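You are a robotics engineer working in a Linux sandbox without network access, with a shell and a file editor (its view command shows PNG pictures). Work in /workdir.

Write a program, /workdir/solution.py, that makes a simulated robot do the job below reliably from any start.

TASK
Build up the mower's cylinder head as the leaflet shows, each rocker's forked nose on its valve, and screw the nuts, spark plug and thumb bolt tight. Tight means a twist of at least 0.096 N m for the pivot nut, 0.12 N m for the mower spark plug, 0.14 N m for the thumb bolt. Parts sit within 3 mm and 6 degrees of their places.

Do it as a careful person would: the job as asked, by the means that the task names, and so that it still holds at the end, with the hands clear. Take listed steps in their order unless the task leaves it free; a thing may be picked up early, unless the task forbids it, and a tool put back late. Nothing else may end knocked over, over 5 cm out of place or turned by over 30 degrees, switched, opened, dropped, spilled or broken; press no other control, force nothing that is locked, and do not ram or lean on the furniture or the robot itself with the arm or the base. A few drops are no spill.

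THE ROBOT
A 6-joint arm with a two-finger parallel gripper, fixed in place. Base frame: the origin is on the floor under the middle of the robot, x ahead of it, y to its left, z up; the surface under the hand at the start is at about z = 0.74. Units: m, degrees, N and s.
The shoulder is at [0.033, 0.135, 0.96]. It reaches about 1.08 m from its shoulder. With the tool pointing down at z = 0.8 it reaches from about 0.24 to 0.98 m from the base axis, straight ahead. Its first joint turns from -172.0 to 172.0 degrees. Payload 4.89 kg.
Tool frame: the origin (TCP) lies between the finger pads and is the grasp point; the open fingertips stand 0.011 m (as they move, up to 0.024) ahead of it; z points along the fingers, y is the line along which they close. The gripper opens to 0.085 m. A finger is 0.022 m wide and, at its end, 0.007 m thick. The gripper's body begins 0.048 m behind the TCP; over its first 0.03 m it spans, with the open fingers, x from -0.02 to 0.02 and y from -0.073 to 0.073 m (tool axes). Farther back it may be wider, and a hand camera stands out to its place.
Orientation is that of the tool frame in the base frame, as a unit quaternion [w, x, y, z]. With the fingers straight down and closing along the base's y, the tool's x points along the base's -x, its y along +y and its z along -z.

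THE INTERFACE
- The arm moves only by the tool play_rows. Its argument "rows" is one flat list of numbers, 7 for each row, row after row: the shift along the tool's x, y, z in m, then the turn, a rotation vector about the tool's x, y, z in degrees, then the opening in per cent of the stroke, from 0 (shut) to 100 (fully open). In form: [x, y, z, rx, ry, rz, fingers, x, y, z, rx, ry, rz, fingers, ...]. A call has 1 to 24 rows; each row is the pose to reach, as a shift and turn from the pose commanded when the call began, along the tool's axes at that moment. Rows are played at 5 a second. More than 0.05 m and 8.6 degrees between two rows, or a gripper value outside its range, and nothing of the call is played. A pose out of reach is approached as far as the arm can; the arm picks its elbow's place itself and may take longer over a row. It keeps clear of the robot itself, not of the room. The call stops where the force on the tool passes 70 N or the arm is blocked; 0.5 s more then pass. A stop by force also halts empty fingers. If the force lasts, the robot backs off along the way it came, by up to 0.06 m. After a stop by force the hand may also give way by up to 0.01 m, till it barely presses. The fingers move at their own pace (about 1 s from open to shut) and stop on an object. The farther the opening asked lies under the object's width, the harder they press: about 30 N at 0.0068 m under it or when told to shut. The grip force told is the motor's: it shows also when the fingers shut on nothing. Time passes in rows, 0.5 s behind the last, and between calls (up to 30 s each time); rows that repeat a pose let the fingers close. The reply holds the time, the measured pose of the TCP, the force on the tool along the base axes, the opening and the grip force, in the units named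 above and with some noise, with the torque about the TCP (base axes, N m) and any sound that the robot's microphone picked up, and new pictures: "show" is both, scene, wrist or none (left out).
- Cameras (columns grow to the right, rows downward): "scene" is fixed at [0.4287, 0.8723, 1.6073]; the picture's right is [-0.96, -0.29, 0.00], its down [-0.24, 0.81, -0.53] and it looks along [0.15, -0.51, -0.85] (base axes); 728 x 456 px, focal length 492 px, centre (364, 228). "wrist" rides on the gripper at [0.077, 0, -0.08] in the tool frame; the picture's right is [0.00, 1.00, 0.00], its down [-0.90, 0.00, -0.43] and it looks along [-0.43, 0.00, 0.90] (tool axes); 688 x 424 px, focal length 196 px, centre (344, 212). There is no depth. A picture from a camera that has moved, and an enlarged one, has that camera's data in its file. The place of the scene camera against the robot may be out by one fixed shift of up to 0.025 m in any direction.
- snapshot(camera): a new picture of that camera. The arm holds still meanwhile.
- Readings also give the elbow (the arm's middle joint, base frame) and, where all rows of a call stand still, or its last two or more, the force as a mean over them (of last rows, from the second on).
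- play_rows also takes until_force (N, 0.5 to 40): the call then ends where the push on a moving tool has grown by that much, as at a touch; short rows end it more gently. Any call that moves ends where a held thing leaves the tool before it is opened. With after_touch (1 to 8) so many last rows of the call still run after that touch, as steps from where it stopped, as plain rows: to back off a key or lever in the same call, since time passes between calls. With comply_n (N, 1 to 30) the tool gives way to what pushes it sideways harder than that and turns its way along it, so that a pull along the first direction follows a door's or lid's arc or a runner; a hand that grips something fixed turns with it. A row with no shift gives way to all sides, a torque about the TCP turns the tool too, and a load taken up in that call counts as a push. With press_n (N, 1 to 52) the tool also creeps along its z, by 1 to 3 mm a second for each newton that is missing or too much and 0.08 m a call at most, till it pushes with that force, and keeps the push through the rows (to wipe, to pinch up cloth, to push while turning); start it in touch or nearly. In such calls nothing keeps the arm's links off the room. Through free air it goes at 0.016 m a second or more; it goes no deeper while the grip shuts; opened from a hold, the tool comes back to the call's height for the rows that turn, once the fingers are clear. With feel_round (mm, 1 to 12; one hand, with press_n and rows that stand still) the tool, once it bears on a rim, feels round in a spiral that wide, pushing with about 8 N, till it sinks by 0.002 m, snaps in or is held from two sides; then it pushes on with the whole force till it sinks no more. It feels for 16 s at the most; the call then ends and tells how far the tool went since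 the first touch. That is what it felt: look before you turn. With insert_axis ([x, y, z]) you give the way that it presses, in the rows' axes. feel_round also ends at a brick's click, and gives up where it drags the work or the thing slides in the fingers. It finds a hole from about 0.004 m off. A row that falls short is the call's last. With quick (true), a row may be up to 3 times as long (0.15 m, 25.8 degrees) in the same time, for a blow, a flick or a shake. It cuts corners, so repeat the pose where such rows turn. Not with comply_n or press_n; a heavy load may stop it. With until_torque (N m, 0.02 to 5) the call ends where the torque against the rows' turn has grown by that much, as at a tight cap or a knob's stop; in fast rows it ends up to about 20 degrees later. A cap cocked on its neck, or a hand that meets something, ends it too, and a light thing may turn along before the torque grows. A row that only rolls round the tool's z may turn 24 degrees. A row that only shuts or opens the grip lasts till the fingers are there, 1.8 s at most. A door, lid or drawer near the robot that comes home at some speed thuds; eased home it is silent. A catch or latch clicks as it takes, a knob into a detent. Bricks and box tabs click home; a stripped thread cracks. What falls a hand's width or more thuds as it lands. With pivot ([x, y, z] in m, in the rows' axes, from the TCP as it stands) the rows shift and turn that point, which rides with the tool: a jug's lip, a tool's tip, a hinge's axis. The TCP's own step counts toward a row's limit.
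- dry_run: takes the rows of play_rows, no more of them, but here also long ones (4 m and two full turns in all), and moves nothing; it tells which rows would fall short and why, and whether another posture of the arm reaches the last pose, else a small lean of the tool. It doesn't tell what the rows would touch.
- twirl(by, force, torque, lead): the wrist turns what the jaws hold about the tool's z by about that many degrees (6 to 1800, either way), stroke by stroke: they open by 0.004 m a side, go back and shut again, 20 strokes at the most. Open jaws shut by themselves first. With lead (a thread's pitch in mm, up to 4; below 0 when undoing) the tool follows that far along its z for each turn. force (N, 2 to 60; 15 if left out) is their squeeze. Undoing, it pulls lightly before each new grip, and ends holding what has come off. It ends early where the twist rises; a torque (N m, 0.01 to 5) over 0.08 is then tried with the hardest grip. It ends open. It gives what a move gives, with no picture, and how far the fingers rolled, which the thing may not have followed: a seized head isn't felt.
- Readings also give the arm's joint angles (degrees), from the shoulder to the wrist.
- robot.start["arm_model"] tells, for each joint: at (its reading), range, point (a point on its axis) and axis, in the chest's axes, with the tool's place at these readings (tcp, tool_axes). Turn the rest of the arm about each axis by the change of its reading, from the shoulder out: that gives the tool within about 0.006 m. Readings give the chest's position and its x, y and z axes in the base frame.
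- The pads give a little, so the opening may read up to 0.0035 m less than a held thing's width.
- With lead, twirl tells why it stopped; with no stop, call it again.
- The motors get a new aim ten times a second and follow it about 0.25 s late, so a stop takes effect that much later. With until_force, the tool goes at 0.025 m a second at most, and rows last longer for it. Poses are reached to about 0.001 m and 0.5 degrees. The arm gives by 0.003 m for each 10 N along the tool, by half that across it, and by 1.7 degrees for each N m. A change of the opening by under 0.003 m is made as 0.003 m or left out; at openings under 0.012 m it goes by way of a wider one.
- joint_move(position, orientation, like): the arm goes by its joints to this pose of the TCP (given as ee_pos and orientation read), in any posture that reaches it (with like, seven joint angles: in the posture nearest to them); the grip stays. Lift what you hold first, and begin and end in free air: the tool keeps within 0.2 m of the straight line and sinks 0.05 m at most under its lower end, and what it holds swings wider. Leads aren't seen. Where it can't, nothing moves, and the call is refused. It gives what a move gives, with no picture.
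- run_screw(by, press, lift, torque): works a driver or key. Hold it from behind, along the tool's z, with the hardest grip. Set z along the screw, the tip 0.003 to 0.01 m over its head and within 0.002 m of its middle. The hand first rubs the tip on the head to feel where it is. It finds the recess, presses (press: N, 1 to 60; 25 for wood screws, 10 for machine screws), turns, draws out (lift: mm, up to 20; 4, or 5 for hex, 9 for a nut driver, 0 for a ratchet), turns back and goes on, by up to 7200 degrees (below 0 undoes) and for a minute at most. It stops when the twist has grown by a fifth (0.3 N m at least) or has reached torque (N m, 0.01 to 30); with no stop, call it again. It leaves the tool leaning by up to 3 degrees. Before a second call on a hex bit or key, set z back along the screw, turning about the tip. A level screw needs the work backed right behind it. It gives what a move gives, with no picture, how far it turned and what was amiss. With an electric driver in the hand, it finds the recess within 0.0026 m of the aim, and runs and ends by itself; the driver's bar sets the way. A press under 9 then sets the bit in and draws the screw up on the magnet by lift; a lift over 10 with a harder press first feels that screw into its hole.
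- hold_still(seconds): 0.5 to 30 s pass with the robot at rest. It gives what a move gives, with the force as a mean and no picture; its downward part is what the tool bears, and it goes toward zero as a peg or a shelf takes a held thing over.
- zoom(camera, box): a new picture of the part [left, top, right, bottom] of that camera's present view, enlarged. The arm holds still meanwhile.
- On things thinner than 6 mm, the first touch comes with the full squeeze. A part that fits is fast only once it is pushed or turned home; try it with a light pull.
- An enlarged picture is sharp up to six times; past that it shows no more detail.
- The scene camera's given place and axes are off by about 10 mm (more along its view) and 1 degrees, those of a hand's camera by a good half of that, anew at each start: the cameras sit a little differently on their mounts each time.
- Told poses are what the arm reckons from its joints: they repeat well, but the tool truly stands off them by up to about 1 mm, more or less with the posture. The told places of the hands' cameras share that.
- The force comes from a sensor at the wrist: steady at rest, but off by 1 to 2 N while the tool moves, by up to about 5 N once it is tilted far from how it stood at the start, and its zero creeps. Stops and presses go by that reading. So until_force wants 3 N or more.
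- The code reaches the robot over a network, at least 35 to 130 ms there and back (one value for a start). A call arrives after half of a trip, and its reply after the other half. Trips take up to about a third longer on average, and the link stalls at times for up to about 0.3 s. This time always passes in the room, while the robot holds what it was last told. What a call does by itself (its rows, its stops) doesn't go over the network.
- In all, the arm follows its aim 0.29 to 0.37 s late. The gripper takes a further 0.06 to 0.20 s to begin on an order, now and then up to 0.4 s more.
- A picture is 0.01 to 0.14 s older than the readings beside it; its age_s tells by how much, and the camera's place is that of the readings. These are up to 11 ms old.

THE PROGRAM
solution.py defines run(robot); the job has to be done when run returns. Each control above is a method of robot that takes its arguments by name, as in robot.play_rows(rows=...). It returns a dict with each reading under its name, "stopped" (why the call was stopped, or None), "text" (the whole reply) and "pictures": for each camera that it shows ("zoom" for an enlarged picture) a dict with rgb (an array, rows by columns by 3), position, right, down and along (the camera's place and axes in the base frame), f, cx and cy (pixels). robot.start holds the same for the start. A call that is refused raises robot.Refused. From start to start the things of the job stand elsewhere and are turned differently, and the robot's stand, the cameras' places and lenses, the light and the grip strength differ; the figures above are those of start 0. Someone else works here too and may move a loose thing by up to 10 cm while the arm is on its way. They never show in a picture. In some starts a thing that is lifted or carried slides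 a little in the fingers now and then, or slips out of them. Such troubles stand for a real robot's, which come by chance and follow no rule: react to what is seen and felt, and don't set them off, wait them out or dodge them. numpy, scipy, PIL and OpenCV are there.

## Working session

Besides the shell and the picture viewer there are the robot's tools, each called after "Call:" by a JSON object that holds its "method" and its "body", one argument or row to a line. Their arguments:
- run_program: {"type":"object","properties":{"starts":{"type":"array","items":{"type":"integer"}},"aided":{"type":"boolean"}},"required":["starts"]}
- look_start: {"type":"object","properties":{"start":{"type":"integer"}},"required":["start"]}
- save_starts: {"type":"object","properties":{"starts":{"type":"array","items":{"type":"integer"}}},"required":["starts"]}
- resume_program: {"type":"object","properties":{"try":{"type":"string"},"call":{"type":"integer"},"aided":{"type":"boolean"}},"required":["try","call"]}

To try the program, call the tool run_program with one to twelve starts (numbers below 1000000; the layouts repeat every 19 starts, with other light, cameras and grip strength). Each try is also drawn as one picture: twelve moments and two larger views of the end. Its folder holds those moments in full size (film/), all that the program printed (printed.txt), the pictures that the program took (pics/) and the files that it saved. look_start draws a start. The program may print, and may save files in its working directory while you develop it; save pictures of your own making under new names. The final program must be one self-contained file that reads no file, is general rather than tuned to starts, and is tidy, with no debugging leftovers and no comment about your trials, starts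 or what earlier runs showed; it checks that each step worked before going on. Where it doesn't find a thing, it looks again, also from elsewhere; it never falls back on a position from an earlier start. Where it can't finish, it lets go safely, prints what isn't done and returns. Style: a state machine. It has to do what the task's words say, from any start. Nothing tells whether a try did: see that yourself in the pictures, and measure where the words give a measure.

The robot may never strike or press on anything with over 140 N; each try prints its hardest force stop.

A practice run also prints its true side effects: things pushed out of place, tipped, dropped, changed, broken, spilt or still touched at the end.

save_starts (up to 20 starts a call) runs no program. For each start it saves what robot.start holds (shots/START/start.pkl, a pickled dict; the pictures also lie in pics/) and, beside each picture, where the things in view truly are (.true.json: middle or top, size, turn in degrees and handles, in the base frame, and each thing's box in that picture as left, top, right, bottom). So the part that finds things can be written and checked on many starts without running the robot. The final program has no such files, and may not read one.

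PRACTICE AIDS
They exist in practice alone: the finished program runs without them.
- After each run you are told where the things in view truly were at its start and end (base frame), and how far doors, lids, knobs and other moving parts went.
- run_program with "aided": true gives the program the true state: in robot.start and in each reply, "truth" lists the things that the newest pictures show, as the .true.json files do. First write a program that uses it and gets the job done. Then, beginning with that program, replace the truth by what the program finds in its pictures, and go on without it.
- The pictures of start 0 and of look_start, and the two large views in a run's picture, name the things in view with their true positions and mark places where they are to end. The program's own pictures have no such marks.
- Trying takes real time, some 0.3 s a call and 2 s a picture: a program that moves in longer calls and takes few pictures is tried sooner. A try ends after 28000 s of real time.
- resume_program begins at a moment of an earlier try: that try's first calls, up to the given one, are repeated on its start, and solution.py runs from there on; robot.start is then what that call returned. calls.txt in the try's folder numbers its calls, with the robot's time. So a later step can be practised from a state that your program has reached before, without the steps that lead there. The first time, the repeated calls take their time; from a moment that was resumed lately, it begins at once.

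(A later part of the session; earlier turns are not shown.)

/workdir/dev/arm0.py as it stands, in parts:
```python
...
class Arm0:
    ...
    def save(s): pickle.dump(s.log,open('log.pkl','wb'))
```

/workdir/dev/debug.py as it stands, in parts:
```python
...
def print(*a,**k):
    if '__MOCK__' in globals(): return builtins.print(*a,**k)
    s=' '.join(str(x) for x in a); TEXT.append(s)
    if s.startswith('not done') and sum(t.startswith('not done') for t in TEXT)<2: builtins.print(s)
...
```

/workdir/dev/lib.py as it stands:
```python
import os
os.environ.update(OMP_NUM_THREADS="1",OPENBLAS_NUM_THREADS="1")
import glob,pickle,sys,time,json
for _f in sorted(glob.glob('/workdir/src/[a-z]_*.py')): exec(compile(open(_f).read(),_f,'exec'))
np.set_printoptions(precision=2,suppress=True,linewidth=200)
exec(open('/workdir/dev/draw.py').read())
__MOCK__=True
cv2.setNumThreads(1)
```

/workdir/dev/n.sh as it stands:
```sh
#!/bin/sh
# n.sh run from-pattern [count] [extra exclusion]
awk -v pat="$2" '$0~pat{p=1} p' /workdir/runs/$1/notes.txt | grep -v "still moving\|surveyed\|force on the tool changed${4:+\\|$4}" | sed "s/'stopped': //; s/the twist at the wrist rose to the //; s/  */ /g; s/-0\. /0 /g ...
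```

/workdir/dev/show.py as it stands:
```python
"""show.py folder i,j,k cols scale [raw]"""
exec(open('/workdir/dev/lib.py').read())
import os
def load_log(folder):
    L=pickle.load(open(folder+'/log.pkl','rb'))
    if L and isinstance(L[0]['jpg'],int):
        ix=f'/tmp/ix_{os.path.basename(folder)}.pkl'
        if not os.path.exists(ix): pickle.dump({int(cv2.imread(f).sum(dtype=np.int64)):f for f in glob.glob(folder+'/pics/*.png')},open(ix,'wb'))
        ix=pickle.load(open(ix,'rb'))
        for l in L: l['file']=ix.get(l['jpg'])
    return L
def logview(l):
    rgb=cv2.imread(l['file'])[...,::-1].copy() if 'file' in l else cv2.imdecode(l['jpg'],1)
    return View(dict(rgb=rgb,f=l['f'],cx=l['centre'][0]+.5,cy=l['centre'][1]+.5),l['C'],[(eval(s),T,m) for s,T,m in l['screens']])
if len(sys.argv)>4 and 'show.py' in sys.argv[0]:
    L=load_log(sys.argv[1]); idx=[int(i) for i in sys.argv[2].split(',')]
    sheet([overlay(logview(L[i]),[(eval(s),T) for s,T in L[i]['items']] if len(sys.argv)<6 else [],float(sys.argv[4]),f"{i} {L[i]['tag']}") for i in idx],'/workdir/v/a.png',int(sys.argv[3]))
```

View /workdir/runs/016_start90/film.png

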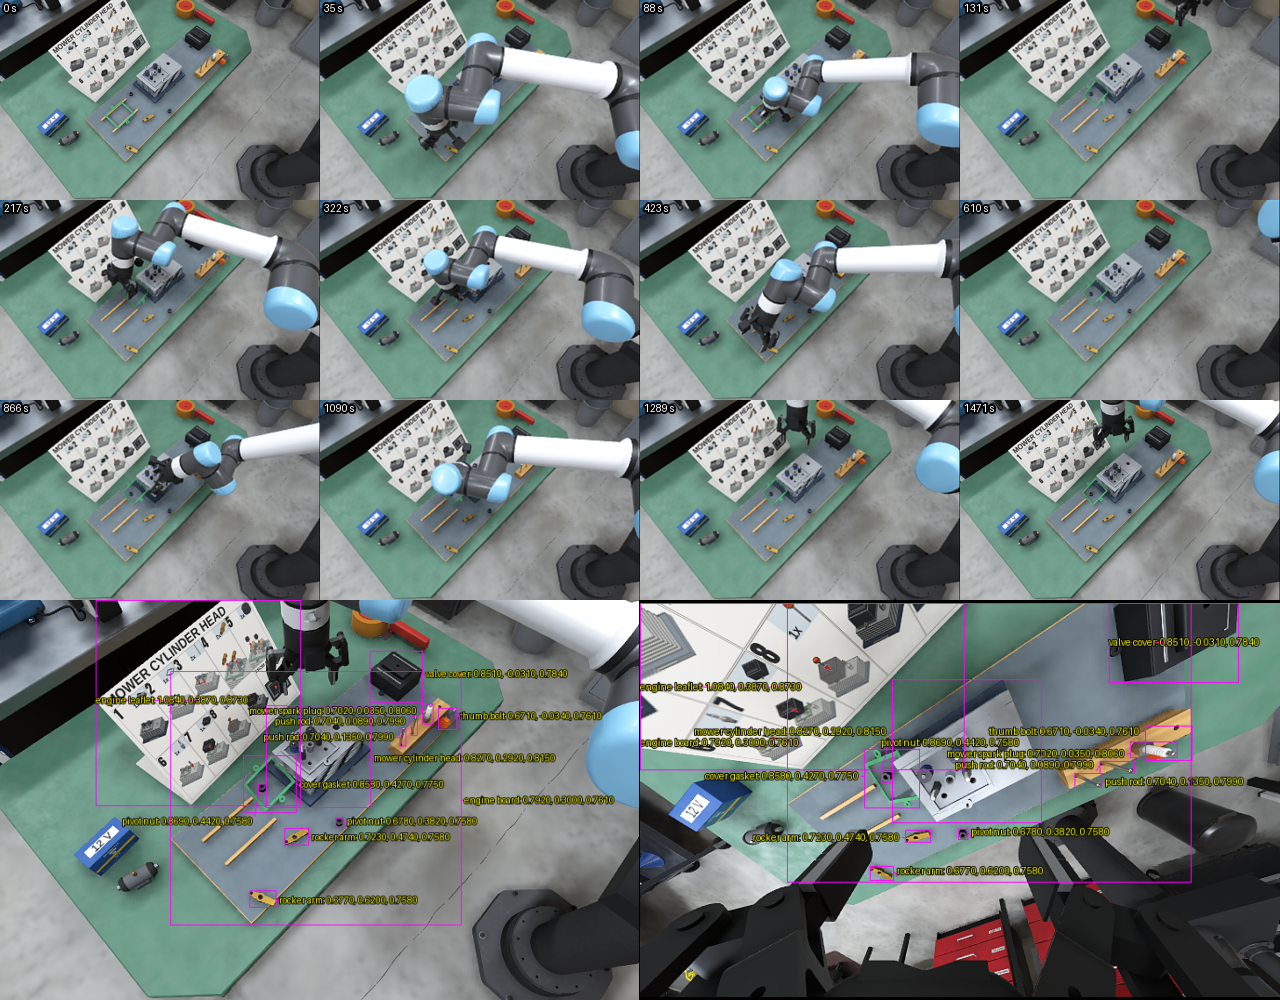

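```bash
cd /workdir && sh dev/n.sh 016_start100 DROPPED 70 'survey #\|in store' | cut -c1-170 | head -50; echo ======; sh dev/n.sh 016_start104 'DROPPED spark' 45 'survey #' | cut -c1-170; echo =====; sh dev/n.sh 016_start93 'DROPPED spark' 45 'survey #' | cut -c1-170
```

```text
 DROPPED gasket [0. 0. 140.]
insert: test drop
[recover] gasket
 . truth - mine [-95.3 18.3 -45.9] tilt 52 2 yaw 0
 . check gasket 0.0 [-0.57 -0.54 -0.33 -0.15 1.5 0.12] None #13
[survey] gasket
[choose] gasket
 . located gasket 0.0 [318.65 71.23 -4.79] 7.95 #26
locate: the gasket is not where it was
[recover] gasket
[survey] gasket
[choose] gasket
 . located gasket 0.0 [-226.47 -191.18 15.07] 14.45 #39
locate: the gasket is not where it was
[recover] gasket
[survey] gasket
[choose] gasket
 . located gasket 0.0 [110.44 -183.83 22.03] 41.58 #52
locate: the gasket is not where it was
[recover] gasket
[survey] gasket
[choose] gasket
 . located gasket 0.74 [-126.58 37.5 41.31] 51.88 #65
 . truth - mine [-0.4 -0.5 -1.3] tilt 52 52 yaw -180
 . plan True opening 21 up in tool [0.6 0 -0.8] penalty 1.7 askew [0. 0. 0.]
 . last look 0.71 [0.24 -0.11 0.1 0.04 0.01 -0.03] #67
 . gripped 6.8 7 short 0.22
 . hold 0.14 [0.07 -0.85 0.32] [0.4 0.19 -0.01] 0.76 [0.16 -42.57 -0.11] [-10.19 -0.17 13.62] #68
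 . truth - mine [-0.4 -0.5 -0.9] tilt 8 8 yaw 180
set_down: no free spot on the board
[recover] gasket
set_down: no free spot on the board
[recover] gasket
set_down: no free spot on the board
[recover] gasket
set_down: no free spot on the board
[recover] gasket
set_down: no free spot on the board
[recover] gasket
set_down: no free spot on the board
[recover] gasket
set_down: no free spot on the board
[recover] gasket
set_down: no free spot on the board
[recover] gasket
set_down: no free spot on the board
[recover] gasket
set_down: no free spot on the board
[recover] gasket
set_down: no free spot on the board
======
 DROPPED spark plug [161. -27. 154.]
insert: test drop
[recover] spark plug
 . truth - mine [130.9 -60.5 -68.7] tilt 0 0 yaw 9
 . check spark plug 0.11 [-0.09 -0.27 2.56 -0.15 0.21 32.1 ] None #153
[survey] spark plug
 . in store spark plug 0.16 [-0.82 -0.39 -18.91]
[choose] spark plug
 . located spark plug 0.33 [-68.69 -12.67 68.03] 89.18 #166
locate: the spark plug is not where it was
[recover] spark plug
[survey] spark plug
 . in store spark plug 0.17 [-4.15 2.5 -21.76]
[choose] spark plug
 . located spark plug 0.23 [182.1 -22.7 -1.58] 9.69 #179
locate: the spark plug is not where it was
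[recover] spark plug
[survey] spark plug
 . in store spark plug 0.19 [0.06 -0.31 -20.61]
[choose] spark plug
 . located spark plug 0.24 [-41.4 38.82 85.54] 17.0 #192
locate: the spark plug is not where it was
[recover] spark plug
[survey] spark plug
 . in store spark plug 0.17 [3.22 7.71 0.33]
[choose] spark plug
 . located spark plug 0.59 [-72.95 66.31 57.24] 159.83 #205
locate: the spark plug is not where it was
[recover] spark plug
[survey] spark plug
 . in store spark plug 0.17 [1.04 1.18 -24.5 ]
[choose] spark plug
 . truth - mine [130.5 -60.5 -68.9] tilt 0 0 yaw 17
 . check spark plug 0.1 [0.31 0.01 2.74 -0.05 0.22 23.84] None #218
[survey] spark plug
 . in store spark plug 0.17 [-2.38 -2. -15.19]
[choose] spark plug
 . located spark plug 0.25 [182.99 -20.47 -3.4 ] 1.82 #231
locate: the spark plug is not where it was
[recover] spark plug
[survey] spark plug
 . in store spark plug 0.16 [0.04 0.07 -21.09]
[choose] spark plug
 . located spark plug 0.25 [-39.38 39.47 87.38] 16.4 #244
locate: the spark plug is not where it was
=====
 DROPPED spark plug [132. -14. 163.]
insert: test drop
[recover] spark plug
 . truth - mine [68.5 -66.2 -96.5] tilt 90 1 yaw 147
 . check spark plug 0.11 [0.46 -0.45 4.21 -0.22 1.28 53.89] None #132
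[survey] spark plug
 . in store spark plug 0.17 [0.16 4.34 -20.55]
[choose] spark plug
 . located spark plug 0.52 [136.01 -64.46 10.51] 90.21 #145
 . truth - mine [1. -0.5 -0.5] tilt 90 90 yaw -1
locate: no way to take the spark plug
[recover] spark plug
[survey] spark plug
 . in store spark plug 0.19 [-3.92 1.68 -21.58]
[choose] spark plug
 . located spark plug 0.62 [136.26 -64.32 10.94] 90.29 #158
 . truth - mine [0.7 -0.7 -0.9] tilt 90 90 yaw 0
locate: no way to take the spark plug
[recover] spark plug
[survey] spark plug
 . in store spark plug 0.16 [0.13 4.29 -20.61]
[choose] spark plug
 . located spark plug 0.34 [-56.13 16.94 86.04] 27.96 #171
locate: the spark plug is not where it was
[recover] spark plug
[survey] spark plug
 . in store spark plug 0.17 [2.94 7.95 0.62]
[choose] spark plug
 . located spark plug 0.62 [136.21 -64.52 11.22] 89.82 #184
 . truth - mine [0.8 -0.5 -1.2] tilt 90 90 yaw 180
locate: no way to take the spark plug
[recover] spark plug
[survey] spark plug
 . in store spark plug 0.17 [-0.01 4.48 -20.8 ]
[choose] spark plug
 . truth - mine [68.4 -65.9 -94.6] tilt 90 1 yaw -173
 . check spark plug 0.11 [0.43 -0.23 2.43 0.37 0.82 13.66] None #197
[survey] spark plug
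 . in store spark plug 0.2 [-3.8 1.7 -21.8]
[choose] spark plug
 . located spark plug 0.61 [136.13 -64.37 10.8 ] 90.21 #210
 . truth - mine [0.9 -0.6 -0.8] tilt 90 90 yaw 0
locate: no way to take the spark plug
[recover] spark plug
[survey] spark plug
```

```bash
cd /workdir && ls runs/016_start104/film | head -20; timeout 100 python3 dev/show.py runs/016_start93 145,146 2 0.7 && cp v/a.png v/b.png; timeout 100 python3 dev/show.py runs/016_start104 159,160,161,162 2 0.7 raw; python3 -c "
from PIL import Image
a=Image.open('v/a.png');b=Image.open('v/b.png');c=Image.new('RGB',(max(a.width,b.width),a.height+b.height));c.paste(b,(0,0));c.paste(a,(0,b.height));c.save('v/a.png');print(c.size)"; cat src/d_models.py
```

```text
00_0s.png
01_46s.png
02_104s.png
03_196s.png
04_309s.png
05_501s.png
06_828s.png
07_1024s.png
08_1303s.png
09_1731s.png
10_2136s.png
11_2593s.png
(964, 891)


# ---------------------------------------------------------------- the bench, the parts and the hand
# Board frame: z = 0 on the board, x along it towards the rack, y away from the robot.
# Head frame: the same axes, with the origin under the threaded post.

SIDES = (-1, 1)
TABLE_Z, BOARD_HEIGHT = -12.0, 752.0
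HEAD_ON_BOARD = at(-20.5, 35)
RACK_Z, RACK_Y = 30.0, -90.0
ROD_HOLES, PLUG_HOLE = (165.0, 210.0), 265.0
DECK_Z, RIM_Z, STUD_SEAT_Z, STUD_TOP_Z, DOWEL_TOP_Z = 78.0, 84.0, 106.0, 127.0, 96.0


def head_shape():
    pieces = [box(-63.6, 121.6, -59.6, 59.6, 75.5, DECK_Z), box(-63.6, 121.6, -59.6, 59.6, 13, 75.5, drawn=False),
              box(-78.2, 135.4, -74.4, 74.4, 0, 13.1), cylinder(8, DECK_Z, 100)]
    marks = [hole(5.3, 100), hole(8.45, DECK_Z, 88)]
    for s in SIDES:
        pieces += [box(-49.55, 49.55, s * 45.55, s * 40.2, DECK_Z, 83.7),
                   box(s * 49.55, s * 44.2, -40.2, 40.2, DECK_Z, 83.7),
                   cylinder(8, DECK_Z, 83.7, 0, s * 53), cylinder(2, 83.7, 94, 0, s * 53),
                   prism(ring(6.66, 6, s * 26, -3, 30), DECK_Z, 105.9), cylinder(4.04, 105.9, 126, s * 26, -3),
                   cylinder(9, DECK_Z, 100.7, s * 26, 24, drawn=False), cylinder(10.5, 100.7, 103.9, s * 26, 24),
                   cylinder(3.1, 103.9, 108.45, s * 26, 24)]
        marks.append(hole(4.97, DECK_Z, s * 26, -24))
    return Shape(pieces, marks, 2.5)


def board_shape():
    pieces = [box(-369.3, 369.3, -134.5, 134.5, TABLE_Z, 0), box(147.3, 344.7, -110, -70, 0, RACK_Z)]
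    pieces += [box(-325, -175, 35 + s * 35.1, 35 + s * 42.9, 0, 8.8) for s in SIDES]
    return Shape(pieces, [hole(4, RACK_Z, x, RACK_Y) for x in (*ROD_HOLES, 325)], 4.0)


def gasket_shape():
    pieces = []
    for s in SIDES:
        pieces += [box(-50, 50, s * 46, s * 39, 0, 2), box(s * 50, s * 43, -39, 39, 0, 2),
                   cylinder(7.9, 0, 2, 0, s * 53)]
    return Shape(pieces, [hole(2.9, z, 0, s * 53, facing) for s in SIDES for z, facing in ((2, 1), (0, -1))], 2.5)


def rod_shape():
    return Shape([lathed((1.2, 0), (3, 1.8), (3, 86.2), (1.2, 88))], spacing=2.5)


def rod_end_shape():
    """The last few millimetres of a rod, with the facets that glint on its chamfer."""
    facets = [([(1.6 * x, 1.6 * y, 0.4), (2.7 * x, 2.7 * y, 1.5)], unit(np.array([x, y, -1]))) for x, y in ring(1, 12)]
    return Shape([lathed((1.2, 0), (3, 1.8), (3, 7)), cylinder(3, 7, 9, drawn=False)], facets, 1.2)


def rocker_shape():
    nose = [(s * x, y) for s in SIDES for x, y in ((6.63, 4), (6.63, 30.7), (4.55, 32.8))]
    tail = [(s * x, y) for s in SIDES for x, y in ((7, -5), (4.3, -23.3), (2.2, -25.4))]
    pieces = [cylinder(8.6, 0, 10.15), prism(nose, 3.7, 9.6), prism(tail, 3.7, 9.6), cylinder(3.1, 9.6, 12.6, 0, -21)]
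    pieces += [box(s * 4.45, s * 6.45, 23, 31, 0, 3.7) for s in SIDES]
    return Shape(pieces, [hole(5.45, 10.15), hole(5.45, 0, facing=-1)], 1.5)


def nut_shape():
    return Shape([prism(ring(9.62, 6, phase=30), -6.33, 6.33)], [hole(4.6, 6.33), hole(4.6, -6.33, facing=-1)], 1.2)


def plug_shape():
    return Shape([cylinder(6.8, -12, 0), cylinder(9.5, 0, 8.2), prism(ring(12.1, 6, phase=30), 8.2, 19.15),
                  lathed((6.05, 19.15), (6.05, 50.2), (4.1, 52.2)), lathed((3.04, 52.2), (3.04, 59.1), (2.15, 60))],
                 spacing=1.5)


def cover_shape():
    pieces = [box(-49.7, 49.7, -45.7, 45.7, 0, 50.7), box(-35.4, 35.4, -21.1, 21.1, 50.7, 63.5)]
    pieces += [cylinder(8, 0, 4.4, 0, s * 53) for s in SIDES]
    stripes = [([(-39.9, s * 31.1, 52.5), (39.9, s * 31.1, 52.5), (39.9, s * 34.9, 52.5), (-39.9, s * 34.9, 52.5)], UP)
               for s in SIDES]
    return Shape(pieces, [hole(3.6, 63.5)] + [hole(3.3, 4.4, 0, s * 53) for s in SIDES] + stripes, 3.0)


def bolt_shape():
    knob = Piece([(*p, z) for r, z in ((13.5, 63.6), (15.05, 65.1), (15.05, 74.3), (13.5, 75.8))
                  for p in ring(r, 8, phase=22.5)])
    return Shape([lathed((2, 0), (2.9, 1), (2.9, 58.6)), cylinder(8.1, 58.6, 63.6), knob])


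HEAD, BOARD = head_shape(), board_shape()
ROD_END = rod_end_shape()
ROD_SHAFT = Shape([cylinder(3, z0, z1, drawn=z0 == -9) for z0, z1 in ((-11, -9), (-9, 0), (0, 2))], spacing=0.8)
FIXTURES = Shape(BOARD.pieces[1:], spacing=0)
BOARD_EDGES = Shape([box(-371, 371, s * 133, s * 136, -4, 0) for s in SIDES]
                    + [box(s * 368, s * 371, -136, 136, -4, 0) for s in SIDES], spacing=0)
TABLE = Shape([box(-900, 900, -260, 600, -90, TABLE_Z)], spacing=0)
NEIGHBOURS = Shape([Piece([(x, y, z) for x in (-420, 460) for y, z in ((176, -12), (362, 256), (460, 256), (460, -12))]),
                    box(-600, -412, 60, 300, TABLE_Z, 50), box(412, 600, 60, 400, TABLE_Z, 70)], spacing=0)
STAND = Shape([box(-300, 200, -245, 245, 0, 805), cylinder(90, 805, 1060, 60)], spacing=0)

FULL_OPENING = 85.3


def fingertip(opening):
    """How far the fingertips stand ahead of the TCP."""
    return np.sqrt(57.5 ** 2 - (opening / 2 - 5.7) ** 2) - 33.5


def surface_points(piece, spacing):
    points = []
    for a, b, c in piece.corners[piece.hull.simplices]:
        n = int(np.ceil(2 * max(norm(a - b), norm(b - c), norm(c - a)) / spacing))
        u, v = np.array([(i, j) for i in range(n + 1) for j in range(n + 1 - i)]).T / n
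        points.append(a + np.outer(u, b - a) + np.outer(v, c - a))
    points = np.vstack(points)
    _, first = np.unique(np.floor(points / spacing), axis=0, return_index=True)
    return np.vstack([piece.corners, points[first]])


@functools.lru_cache(None)
def hand_shape(opening):
    """The gripper at an opening: a solid for what it hides, and padded points for what it may touch."""
    tip, half = fingertip(opening), opening / 2
    fine, coarse = [], [cylinder(40, -150, -78), box(-30, 30, -42, 42, -90, -62), box(-68, -30, -24, 24, -135, -70)]
    for s in SIDES:
        def link(width, outline):
            return Piece([(x, s * y, z) for x in (-width, width) for y, z in outline])
        fine += [box(-11, 11, s * half, s * (half + 6.6), tip - 37.5, tip),
                 link(8, [(half + 6, tip - 5), (half + 12, tip - 8), (half + 31, tip - 48), (half + 2, tip - 48)])]
        coarse += [link(19.5, [(half + 2, tip - 42), (half + 12, tip - 39), (20, -82), (7, -82)]),
                   link(14, [(half + 20, tip - 46), (half + 31, tip - 48), (62 + half / 4, -62 - half / 2), (30, -90)])]
    camera = [box(66, 100, -16, 16, -114, -72), box(30, 75, -8, 8, -122, -95)]
    near = np.vstack([surface_points(p, 3.5) for p in fine])
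    far = np.vstack([surface_points(p, 9.0) for p in coarse + camera])
    return Shape(fine + coarse[:2] + coarse[3:], spacing=0), np.vstack([near, far]), np.r_[0 * near[:, 0], 2.5 + 0 * far[:, 0]]


FINGERS = Shape(hand_shape(85)[0].pieces[:4], spacing=0)
```

View /workdir/v/a.png

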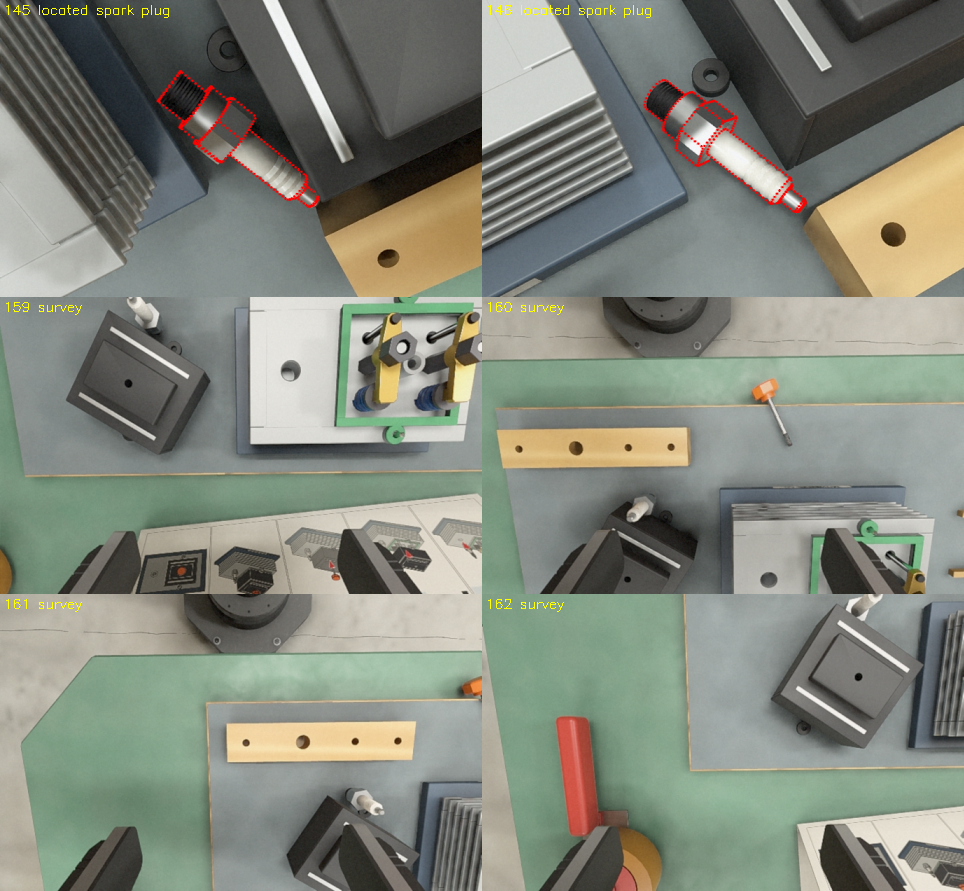

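```bash
cd /workdir && cat dev/t_plan.py dev/t_survey.py dev/ed.py dev/pm.sh; sed -n 1,200p dev/mock.py | cut -c1-220
```

```text
"""plans for all parts of a layout, from the truth"""
exec(open('/workdir/dev/lib.py').read()); exec(open('/workdir/dev/debug.py').read()); exec(open('/workdir/dev/mock.py').read())
KIND=dict(gasket=GASKET,rod=ROD,rocker=ROCKER,nut=NUT,plug=PLUG,cover=COVER,bolt=BOLT)
for a in sys.argv[1:]:
    m=Mock(int(a)); cell=Cell(m); cell.arm.shift_frame(m.B)
    cell.loose=[Thing(KIND[b.name].shape,inverse(m.B)@b.T,KIND[b.name]) for b in m.bodies]
    print('layout',a)
    for kind,seat in STEPS:
        part=min([t for t in cell.loose if t.kind is kind],key=lambda t:norm(t.middle-(cell.head.pose@seat)[:3,3])); t=time.time()
        P=Planner(cell,part,cell.head.pose@seat); c,d=P.direct(); way='direct'
        if c>AWKWARD: c,d=P.by_way_of_the_board(); way='board'
        if not d:
            try: pl=P.plan(False); d=(pl.grasp,pl.opening,np.eye(4)); way=f'askew {to_vector(pl.askew)[3:].round()}'
            except Trouble: pass
        if d:
            g,o,goal=d; T=part.pose@g.tool; U=cell.head.pose@seat@goal@g.tool if way=='direct' else goal
            ln=lambda T:np.round([np.degrees(np.arctan2(T[2,0],-T[2,2])),np.degrees(np.arcsin(T[2,1]))]).astype(int)
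            print(f'  {kind.name:10s} {way} cost {c:.2f} pen {g.penalty:.1f} w {g.width} open {o:.0f} tcp {g.tool[:3,3].round(1)} pick {ln(T)} put {ln(U)} room {cell.clearance(T,o,P.others):.1f} {cell.clearance(U,g.width+8,P.others):.1f} {time.time()-t:.1f}s')
        else: print('  ',kind.name,'NO PLAN')
        cell.loose.remove(part); cell.seated.append((kind,seat))
"""t_survey.py run:k[:done] : rerun pick_out on logged survey k"""
exec(open('/workdir/dev/state.py').read())
for a in sys.argv[1:]:
    run,k,done=a.split(':'); L=load_log('/workdir/runs/'+run); idx=[i for i,l in enumerate(L) if l['tag'].startswith('survey')][8*int(k):8*int(k)+8]
    c,_=cell_from(run,idx[0],int(done)); j=Job.__new__(Job); j.cell=c; j.steps=STEPS[int(done):]; j.false_leads=[]; vs=[logview(L[i]) for i in idx]
    c.look=lambda *a,**k: (print('  (extra look)'),a[3][0])[1]
    t=time.time(); S=Survey([v.without(COVER.shape) for v in vs],c.board,c.head)
    for kind in (COVER, GASKET, BOLT, ROCKER, PLUG, NUT): j.pick_out(kind,[S])
    print(a,round(time.time()-t),'s')
def sub(path, old, new, n=1):
    path='/workdir/'+path
    s=open(path).read(); assert s.count(old)>=1, (path, old); open(path,'w').write(s.replace(old,new) if n==0 else s.replace(old,new,n))
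def cut(path, a, b, new):
    """replace from the start of a up to (not including) b"""
    path='/workdir/'+path
    s=open(path).read(); i=s.index(a); j=s.index(b,i+1) if b else len(s); open(path,'w').write(s[:i]+new+s[j:])
#!/bin/sh
# pm.sh spec... : mocks, two at a time, each with a time limit
cd /workdir; printf '%s\n' "$@" | xargs -P2 -I{} sh -c 'timeout 420 python3 dev/t_mock.py {} -q 2>&1 | cut -c1-520 | tail -6 || echo {} TIMEOUT'
"""Offline stand-in for the robot: kinematic moves, flat-shaded pictures, crude grasping. Use after dev/lib.py."""
from scipy.spatial.transform import Rotation as Rot
COL=dict(board=(105,118,124),table=(100,138,118),rack=(225,175,115),head=(165,165,170),base=(55,70,100),gasket=(72,165,99),rod=(150,152,160),rocker=(185,155,66),
         nut=(52,53,57),plug=(215,220,218),cover=(50,51,54),bolt=(225,95,40),hand=(28,28,27),steel=(140,140,138),dark=(50,50,55))
GASKET_ON_RAILS=at(-250,35,9)
def faces_of(piece):
    if not hasattr(piece,'_f'):
        F=[]
        for pl in piece.planes:
            on=piece.corners[np.abs(piece.corners@pl[:3]+pl[3])<2e-2]
            if len(on)<3: continue
            c=on.mean(0); a=unit(on[0]-c); b=np.cross(pl[:3],a); F.append((pl[:3],on[np.argsort(np.arctan2((on-c)@b,(on-c)@a))]))
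        piece._f=F
    return piece._f
def render(items,C,f,cx,cy,W,H,rng):
    ss=2; f*=ss; cx=cx*ss-.5; cy=cy*ss-.5; W*=ss; H*=ss
    inv=np.zeros((H,W),np.float32); im=np.full((H,W,3),150,np.float32)
    for polys,T in items:
        M=inverse(C)@T
        for n,P,col in polys:
            p=apply(M,P); nc=M[:3,:3]@n; d=nc@p[0]
            if d>=-1e-6: continue
            if p[:,2].min()<8:
                q=[]
                for a,b in zip(p,np.roll(p,-1,0)):
                    if a[2]>=8: q.append(a)
                    if (a[2]>=8)!=(b[2]>=8): q.append(a+(b-a)*(8-a[2])/(b[2]-a[2]))
                if len(q)<3: continue
                p=np.array(q)
            u=f*p[:,:2]/p[:,2:]+(cx,cy); lo=np.clip(np.floor(u.min(0)),0,(W,H)).astype(int); hi=np.clip(np.ceil(u.max(0))+1,0,(W,H)).astype(int)
            if (hi<=lo).any(): continue
            X=np.arange(lo[0],hi[0],dtype=np.float32)[None]; Y=np.arange(lo[1],hi[1],dtype=np.float32)[:,None]
            if len(u)>8 or np.abs(u).max()<6000:
                m=np.zeros((hi[1]-lo[1],hi[0]-lo[0]),np.uint8); cv2.fillConvexPoly(m,np.round((u-lo)*16).astype(np.int32),1,8,4); m=m>0
            else:
                m=np.ones((hi[1]-lo[1],hi[0]-lo[0]),bool); s=np.sign(np.sum(u[:,0]*np.roll(u[:,1],-1)-u[:,1]*np.roll(u[:,0],-1)))
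                for a,b in zip(u,np.roll(u,-1,0)): m&=s*((b[0]-a[0])*(Y-a[1])-(b[1]-a[1])*(X-a[0]))>=0
            iz=(nc[0]*(X-cx)/f+nc[1]*(Y-cy)/f+nc[2])/d
            sl=np.s_[lo[1]:hi[1],lo[0]:hi[0]]; m&=iz>inv[sl]; inv[sl][m]=iz[m]
            nw=T[:3,:3]@n; im[sl][m]=np.array(col)*(0.62+0.33*nw[2]+0.13*nw[0]+0.08*nw[1])
    im=cv2.resize(im,None,fx=1/ss,fy=1/ss,interpolation=cv2.INTER_AREA)
    return np.clip(cv2.GaussianBlur(im,(0,0),.6)+rng.normal(0,1.2,im.shape),0,255).astype(np.uint8)
def polys(shape,col,special={},holes=()):
    out=[(n,P,COL[special.get(i,col)]) for i,p in enumerate(shape.pieces) for n,P in faces_of(p)]
    for r,z,x,y,s in holes: out.append((np.array([0,0,s*1.]),np.c_[ring(r,20,x,y),np.full(20,z+s*.03)],(18,18,18) if col in('nut','cover') else (60,60,60)))
    return out
LOOKS=dict(gasket=(gasket_shape(),{},[(2.9,z,0,y,s) for y in(-53,53) for z,s in((2,1),(0,-1))]),rod=(rod_shape(),{},[]),rocker=(rocker_shape(),{3:'dark'},[(5.45,10.15,0,0,1),(5.45,0,0,0,-1)]),
  nut=(nut_shape(),{},[(4.6,6.33,0,0,1),(4.6,-6.33,0,0,-1)]),plug=(plug_shape(),{0:'steel',1:'steel',2:'steel',5:'steel'},[]),cover=(cover_shape(),{},[(3.6,63.5,0,0,1)]),bolt=(bolt_shape(),{0:'steel',1:'steel'},[]))
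POLYS={k:polys(S,k,sp,h) for k,(S,sp,h) in LOOKS.items()}
POLYS['board']=polys(BOARD,'board',{1:'rack',2:'rack',3:'rack'},[(4,30,x,-90,1) for x in(165,210,325)])
POLYS['table']=polys(Shape([box(-700,700,-200,500,-50,-12)],spacing=0),'table')
POLYS['head']=polys(HEAD,'head',{2:'base',8:'dark',10:'dark',11:'dark',17:'dark',19:'dark',20:'dark'},[(5.3,100,0,0,1),(8.45,78,88,0,1),(5,78,-26,-24,1),(5,78,26,-24,1)])
SEATS=dict(gasket=[at(z=84)],rod=[at(x,-24,21.7) for x in(-26,26)],rocker=[at(x,-3,106) for x in(-26,26)],nut=[at(x,-3,122.5) for x in(-26,26)],plug=[at(88,0,78)],cover=[at(z=86)],bolt=[at(z=91.4)])
RIDE=dict(nut=8.5,plug=8.,bolt=7.)
def settle_dir(S,u):
    com=S.middle; P=S.corners[ConvexHull(S.corners).vertices]-com; rng=np.random.default_rng(0); h=lambda u:(-P@u.T).max(0)
    for step in (.05,)*60+(.01,)*25+(.002,)*25:
        c=unit(u+step*unit(rng.normal(size=(60,3)))); k=h(c).argmin()
        if h(c)[k]<h(u[None])[0]: u=c[k]
    return u
def align(u,v): return np.block([[Rot.align_vectors([v],[u])[0].as_matrix(),np.zeros((3,1))],[np.zeros((1,3)),1]])
class Body:
    def __init__(s,name,T): s.name,s.T,s.S,s.seat,s.tight=name,T,LOOKS[name][0],None,False
class Mock:
    class Refused(Exception): pass
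    def __init__(s,layout,seed=0,scatter=False,verbose=True,drop=0.):
        s.rng=np.random.default_rng(seed); st=pickle.load(open(f'/workdir/shots/{layout}/start.pkl','rb')); s.st=st; s.verbose=verbose; s.drop=drop
        tr=list({(t['name'],tuple(t['centre'])):t for c in('scene','wrist') for t in json.load(open(f'/workdir/shots/{layout}/pics/000_{c}.true.json'))['things']}.values())
        g=[t for t in tr if 'gasket' in t['name']][0]; s.B=B=at(*(1000*np.array(g['centre'])))@turn('z',g['yaw'])@at(250,-35,-10); s.H=B@HEAD_ON_BOARD
        s.kin=Kinematics(st); q=st['orientation']; s.T=at(*(1000*np.array(st['ee_pos']))); s.T[:3,:3]=Rot.from_quat(q[1:]+q[:1]).as_matrix()
        s.mount=inverse(s.T)@camera_pose(st['pictures']['wrist']); s.D=from_vector(s.rng.normal(size=6)*(3,4,4,.4,.4,.4))
        s.bodies=[Body('gasket',B@GASKET_ON_RAILS),Body('plug',B@at(265,-90,30))]+[Body('rod',B@at(x,-91,3)@turn('x',-3)) for x in ROD_HOLES]
        for t in tr:
            n=next((k for k in('rocker','nut','bolt') if k in t['name']),'cover' if 'valve' in t['name'] else None)
            if n:
                R=turn('z',t['yaw'])@turn('y',t['tilt']) if n!='nut' or not t['tilt'] else turn('z',t['yaw'])@turn('y',90)
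                b=Body(n,placed(R,1000*np.array(t['centre']))@at(*-LOOKS[n][0].middle)); s.bodies.append(b)
                if n=='bolt' or t['tilt']: s.land(b,keep=True)
        if scatter:
            s.bodies=s.bodies[:4]
            for n in('cover','bolt','rocker','rocker','nut','nut'): s.bodies.append(Body(n,np.eye(4))); s.scatter(s.bodies[-1])
        s.width=85.3; s.held=None; s.t=0; s.calls=0; s.pics=0; s.notes=[]
        s.start=dict(st); s.start['pictures']=dict(scene=st['pictures']['scene'],wrist=s.shot(None)); s.start['truth']=tr
    def scatter(s,b,near=None):
        for tries in itertools.count():
            p=np.r_[s.rng.uniform(-390,390),s.rng.uniform(-165,140),20] if near is None else np.r_[apply(inverse(s.B),near)[:2]+s.rng.uniform(-1,1,2)*(70+3*tries),20]
            if b.name=='cover' and near is None: p=np.r_[s.rng.uniform(195,335),s.rng.uniform(0,105),20]
            if p[1]<-165 or p[1]>150 or abs(p[0])>400: continue
            R=turn('z',s.rng.uniform(0,360))
            if b.name in('bolt','rod','plug') or b.name in('nut','rocker') and s.rng.random()<.4: R=R@from_vector(np.r_[0,0,0,s.rng.normal(size=3)*90])
            b.T=s.B@placed(R,p)@at(*-b.S.middle); s.land(b); P=apply(b.T,b.S.points[::2]); L=apply(inverse(s.B),P)
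            on=(np.abs(L[:,:2])<(369,134.5)).all(1)
            others=[(HEAD,s.H),(Shape(BOARD.pieces[1:],spacing=0),s.B)]+[(o.S,o.T) for o in s.bodies if o is not b]
            if (on.all() or not on.any() or b.name=='cover') and norm(apply(b.T,b.S.middle)[:2])<(985 if b.name=='cover' else 1000) and min(S.distance(apply(inverse(T),P)).min() for S,T in others)>12 and norm(apply(inver
    def land(s,b,keep=False):
        if not keep:
            u=b.T[2,:3]; b.T=placed(b.T@align(settle_dir(b.S,u),u),[0,0,0])@at(*-b.S.middle)+np.c_[np.zeros((4,3)),np.r_[apply(b.T,b.S.middle),0]]
        L=apply(inverse(s.B)@b.T,np.vstack([b.S.corners,b.S.points])); floor=np.where((np.abs(L[:,:2])<(369,134.5)).all(1),0,-12); b.T=at(z=(floor-L[:,2]).max())@b.T
    def note(s,*a):
        s.notes.append(' '.join(map(str,a)))
        if s.verbose: print('   [mock]',*a)
    def shot(s,box_):
        p=s.st['pictures']['wrist']; H,W=p['rgb'].shape[:2]; f,cx,cy=p['f'],p['cx'],p['cy']; s.pics+=1
        if box_ is not None: k=W/(box_[2]-box_[0]); f,cx,cy=f*k,(cx-box_[0])*k,(cy-box_[1])*k
        hs=hand_shape(round(s.width))[0]; C=s.T@s.mount
        items=[(POLYS['table'],s.B),(POLYS['board'],s.B),(POLYS['head'],s.H),(polys(Shape(hs.pieces[:4],spacing=0),'hand'),s.T)]+[(POLYS[b.name],b.T) for b in s.bodies]
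        return dict(rgb=render(items,C@s.D,f,cx,cy,W,H,s.rng),position=C[:3,3]/1000,right=C[:3,0],down=C[:3,1],along=C[:3,2],f=f,cx=cx,cy=cy)
    def snapshot(s,camera): return dict(pictures={camera:s.shot(None) if camera=='wrist' else s.st['pictures']['scene']})
    def zoom(s,camera,box): return dict(pictures=dict(zoom=s.shot(box)))
    def reply(s,stopped=None,text='',**k):
        s.calls+=1; q=Rot.from_matrix(s.T[:3,:3]).as_quat()
        return {'stopped':stopped,'text':text,'time':s.t,'ee_pos':(s.T[:3,3]/1000).round(4).tolist(),'orientation':np.roll(q,1).round(3).tolist(),'force':[0,0,0.],'mean force':[0,0,0.],'wrist_torque':[0,0,0.],'width':s.w
    def hold_still(s,seconds): s.t+=seconds; return s.reply()
    def seat_of(s,b):
        for Z in SEATS[b.name]:
            Z=s.H@Z; P=b.T@(at(z=88)@turn('x',180) if b.name=='rod' and b.T[2,2]<0 else at(z=2)@turn('x',180) if b.name=='gasket' and b.T[2,2]<0 else turn('x',180) if b.name=='nut' and b.T[2,2]<0 else np.eye(4))
            e=inverse(Z)@P; yaw=wrap(heading(e[:,0]),dict(gasket=180,cover=180,rocker=360).get(b.name,1e-6))
            if norm(e[:2,3])<1.5 and angle(e[:3,2],UP)<6 and abs(yaw)<5 and e[2,3]<70: return Z,e[2,3]
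        return None,0
    def set_opening(s,w):
        if s.held is not None:
            if w>s.width+1: b=s.held[0]; s.held=None; s.width=w; s.let_go(b)
            return
        if w<s.width:
            for b in s.bodies:
                P=apply(inverse(s.T)@b.T,np.vstack([surface_points(p,1.5) for p in b.S.pieces])) if norm(b.T[:3,3]-s.T[:3,3])<130 else np.zeros((0,3))
                P=P[(np.abs(P[:,1])<s.width/2+.5)&(np.abs(P[:,0])<11)&(P[:,2]>-14)]
                if len(P): P=P[P[:,2]<fingertip(np.ptp(P[:,1]))]
                if len(P)>3 and np.ptp(P[:,1])+3*(b.name=='plug')>w:
                    s.width=np.ptp(P[:,1]); s.width=24. if b.name=='plug' and 19<s.width<25 else s.width; mid=(P[:,1].max()+P[:,1].min())/2
                    if abs(mid)>1.5: s.note('off-centre grasp',b.name,round(mid,1))
                    if b.seat is None: b.T=s.T@at(y=-mid)@inverse(s.T)@b.T
                    s.held=(b,inverse(s.T)@b.T); return
        s.width=w
    def let_go(s,b):
        Z,h=s.seat_of(b)
        if Z is not None:
            b.seat=Z; rest=min(h,RIDE.get(b.name,0)) if b.name in RIDE else 0
            if h-rest>3: s.note(b.name,'let go',round(h-rest,1),'above its rest')
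            b.T=at(z=rest-h)@b.T
        elif b.name in('rod','plug') and abs(apply(inverse(s.B),b.T[:3,3])[1]+90)<6 and b.T[2,2]>.98: pass
        else:
            z=apply(b.T,b.S.middle)[2]; b.seat=None; s.land(b); s.note(b.name,'set down, fell',round(z-apply(b.T,b.S.middle)[2],1),'up',b.T[2,:3].round(2))
    def depth(s):
        _,P,pad=hand_shape(round(s.width)); P=apply(s.T,P); out=[]
        solids=[('board',BOARD,s.B),('table',TABLE,s.B),('head',HEAD,s.H)]+[(b.name,b.S,b.T) for b in s.bodies if s.held is None or b is not s.held[0]]
        for n,S,T in solids: out.append((Thing(S,T).clearance(P,0*pad),'hand-'+n))
        if s.held:
            b=s.held[0]; Z,h=s.seat_of(b)
            if Z is not None: out.append((h-(RIDE.get(b.name,0) if not hasattr(b,'run') else h),b.name+'-seat'))
            elif not(b.name in('rod','plug') and abs(apply(inverse(s.B),b.T[:3,3])[1]+90)<6):
                P=apply(b.T,np.vstack([b.S.corners,b.S.points]))
                for n,S,T in solids: out.append((Thing(S,T).clearance(P,np.zeros(len(P)))+.5,b.name+'-'+n))
        return min(out)
    def move(s,T):
        s.T=T
        if s.held: s.held[0].T=T@s.held[1]
    def play_rows(s,rows,until_force=None,press_n=None,insert_axis=None,**k):
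        rows=np.array(rows).reshape(-1,7); assert 1<=len(rows)<=24 and np.isfinite(rows).all(); T0=s.T; prev=np.eye(4)
        for r in rows:
            M=from_vector(np.r_[1000*r[:3],r[3:6]]); v=to_vector(inverse(prev)@M); prev=M
            if norm(v[:3])>50 or norm(v[3:])>8.6 or not 0<=r[6]<=100: raise s.Refused(f'row too long {v}')
        for r in rows:
            T=T0@from_vector(np.r_[1000*r[:3],r[3:6]]); s.t+=.2
            if s.kin.joints(T,0) is None: s.note('out of reach'); return s.reply(text='out of reach')
            if not np.allclose(T,s.T,atol=1e-6):
                for U in between(s.T,T,.4 if until_force else 25):
                    back=s.T; s.move(U); d,what=s.depth()
                    if until_force and d<-.05 and U[2,3]<back[2,3]: s.move(back); (s.note('touch',what) if what.startswith('hand') else 0); return s.reply('touch')
                    if d<-1: s.note('COLLISION',what,round(d,1))
                if s.held and s.held[0].seat is not None and s.seat_of(s.held[0])[0] is None: s.held[0].seat=None
                if s.held and s.rng.random()<s.drop and s.held[0].seat is None:
                    b=s.held[0]; s.held=None; s.scatter(b,b.T[:3,3]); s.width=r[6]*.853; s.note(b.name,'SLIPPED OUT'); return s.reply('the held thing left the tool')
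            s.set_opening(r[6]*.853)
        if press_n:
            way=s.T[:3,:3]@unit(np.array(insert_axis or (0,0,1.)))
            for _ in range(30):
                back=s.T; s.move(at(*(.2*way))@s.T)
                if s.depth()[0]<-.05: s.move(back); break
        s.t+=.5; return s.reply()
    def twirl(s,by,force=15,torque=None,lead=0):
        s.set_opening(0); s.t+=60
        if s.held is None: s.note('twirl on nothing'); return s.reply(**{'fingers rolled':min(by,1000)})
        b=s.held[0]; Z,h=s.seat_of(b); b.run=1
        if Z is None or angle(-s.T[:3,2],UP)>4: s.note('BAD twirl'); way=0
        else: way=min(h,min(by,1000)/360*1.25)
        s.move(at(z=-way)@s.T); s.set_opening(s.width+9); b.tight=Z is not None and h-way<1e-3
        return s.reply('the twist at the wrist rose to the torque asked for' if b.tight else None,**{'fingers rolled':way/1.25*360})
    def verdict(s): return [b.name for b in s.bodies if b.seat is None or b.name in RIDE and not b.tight]
```

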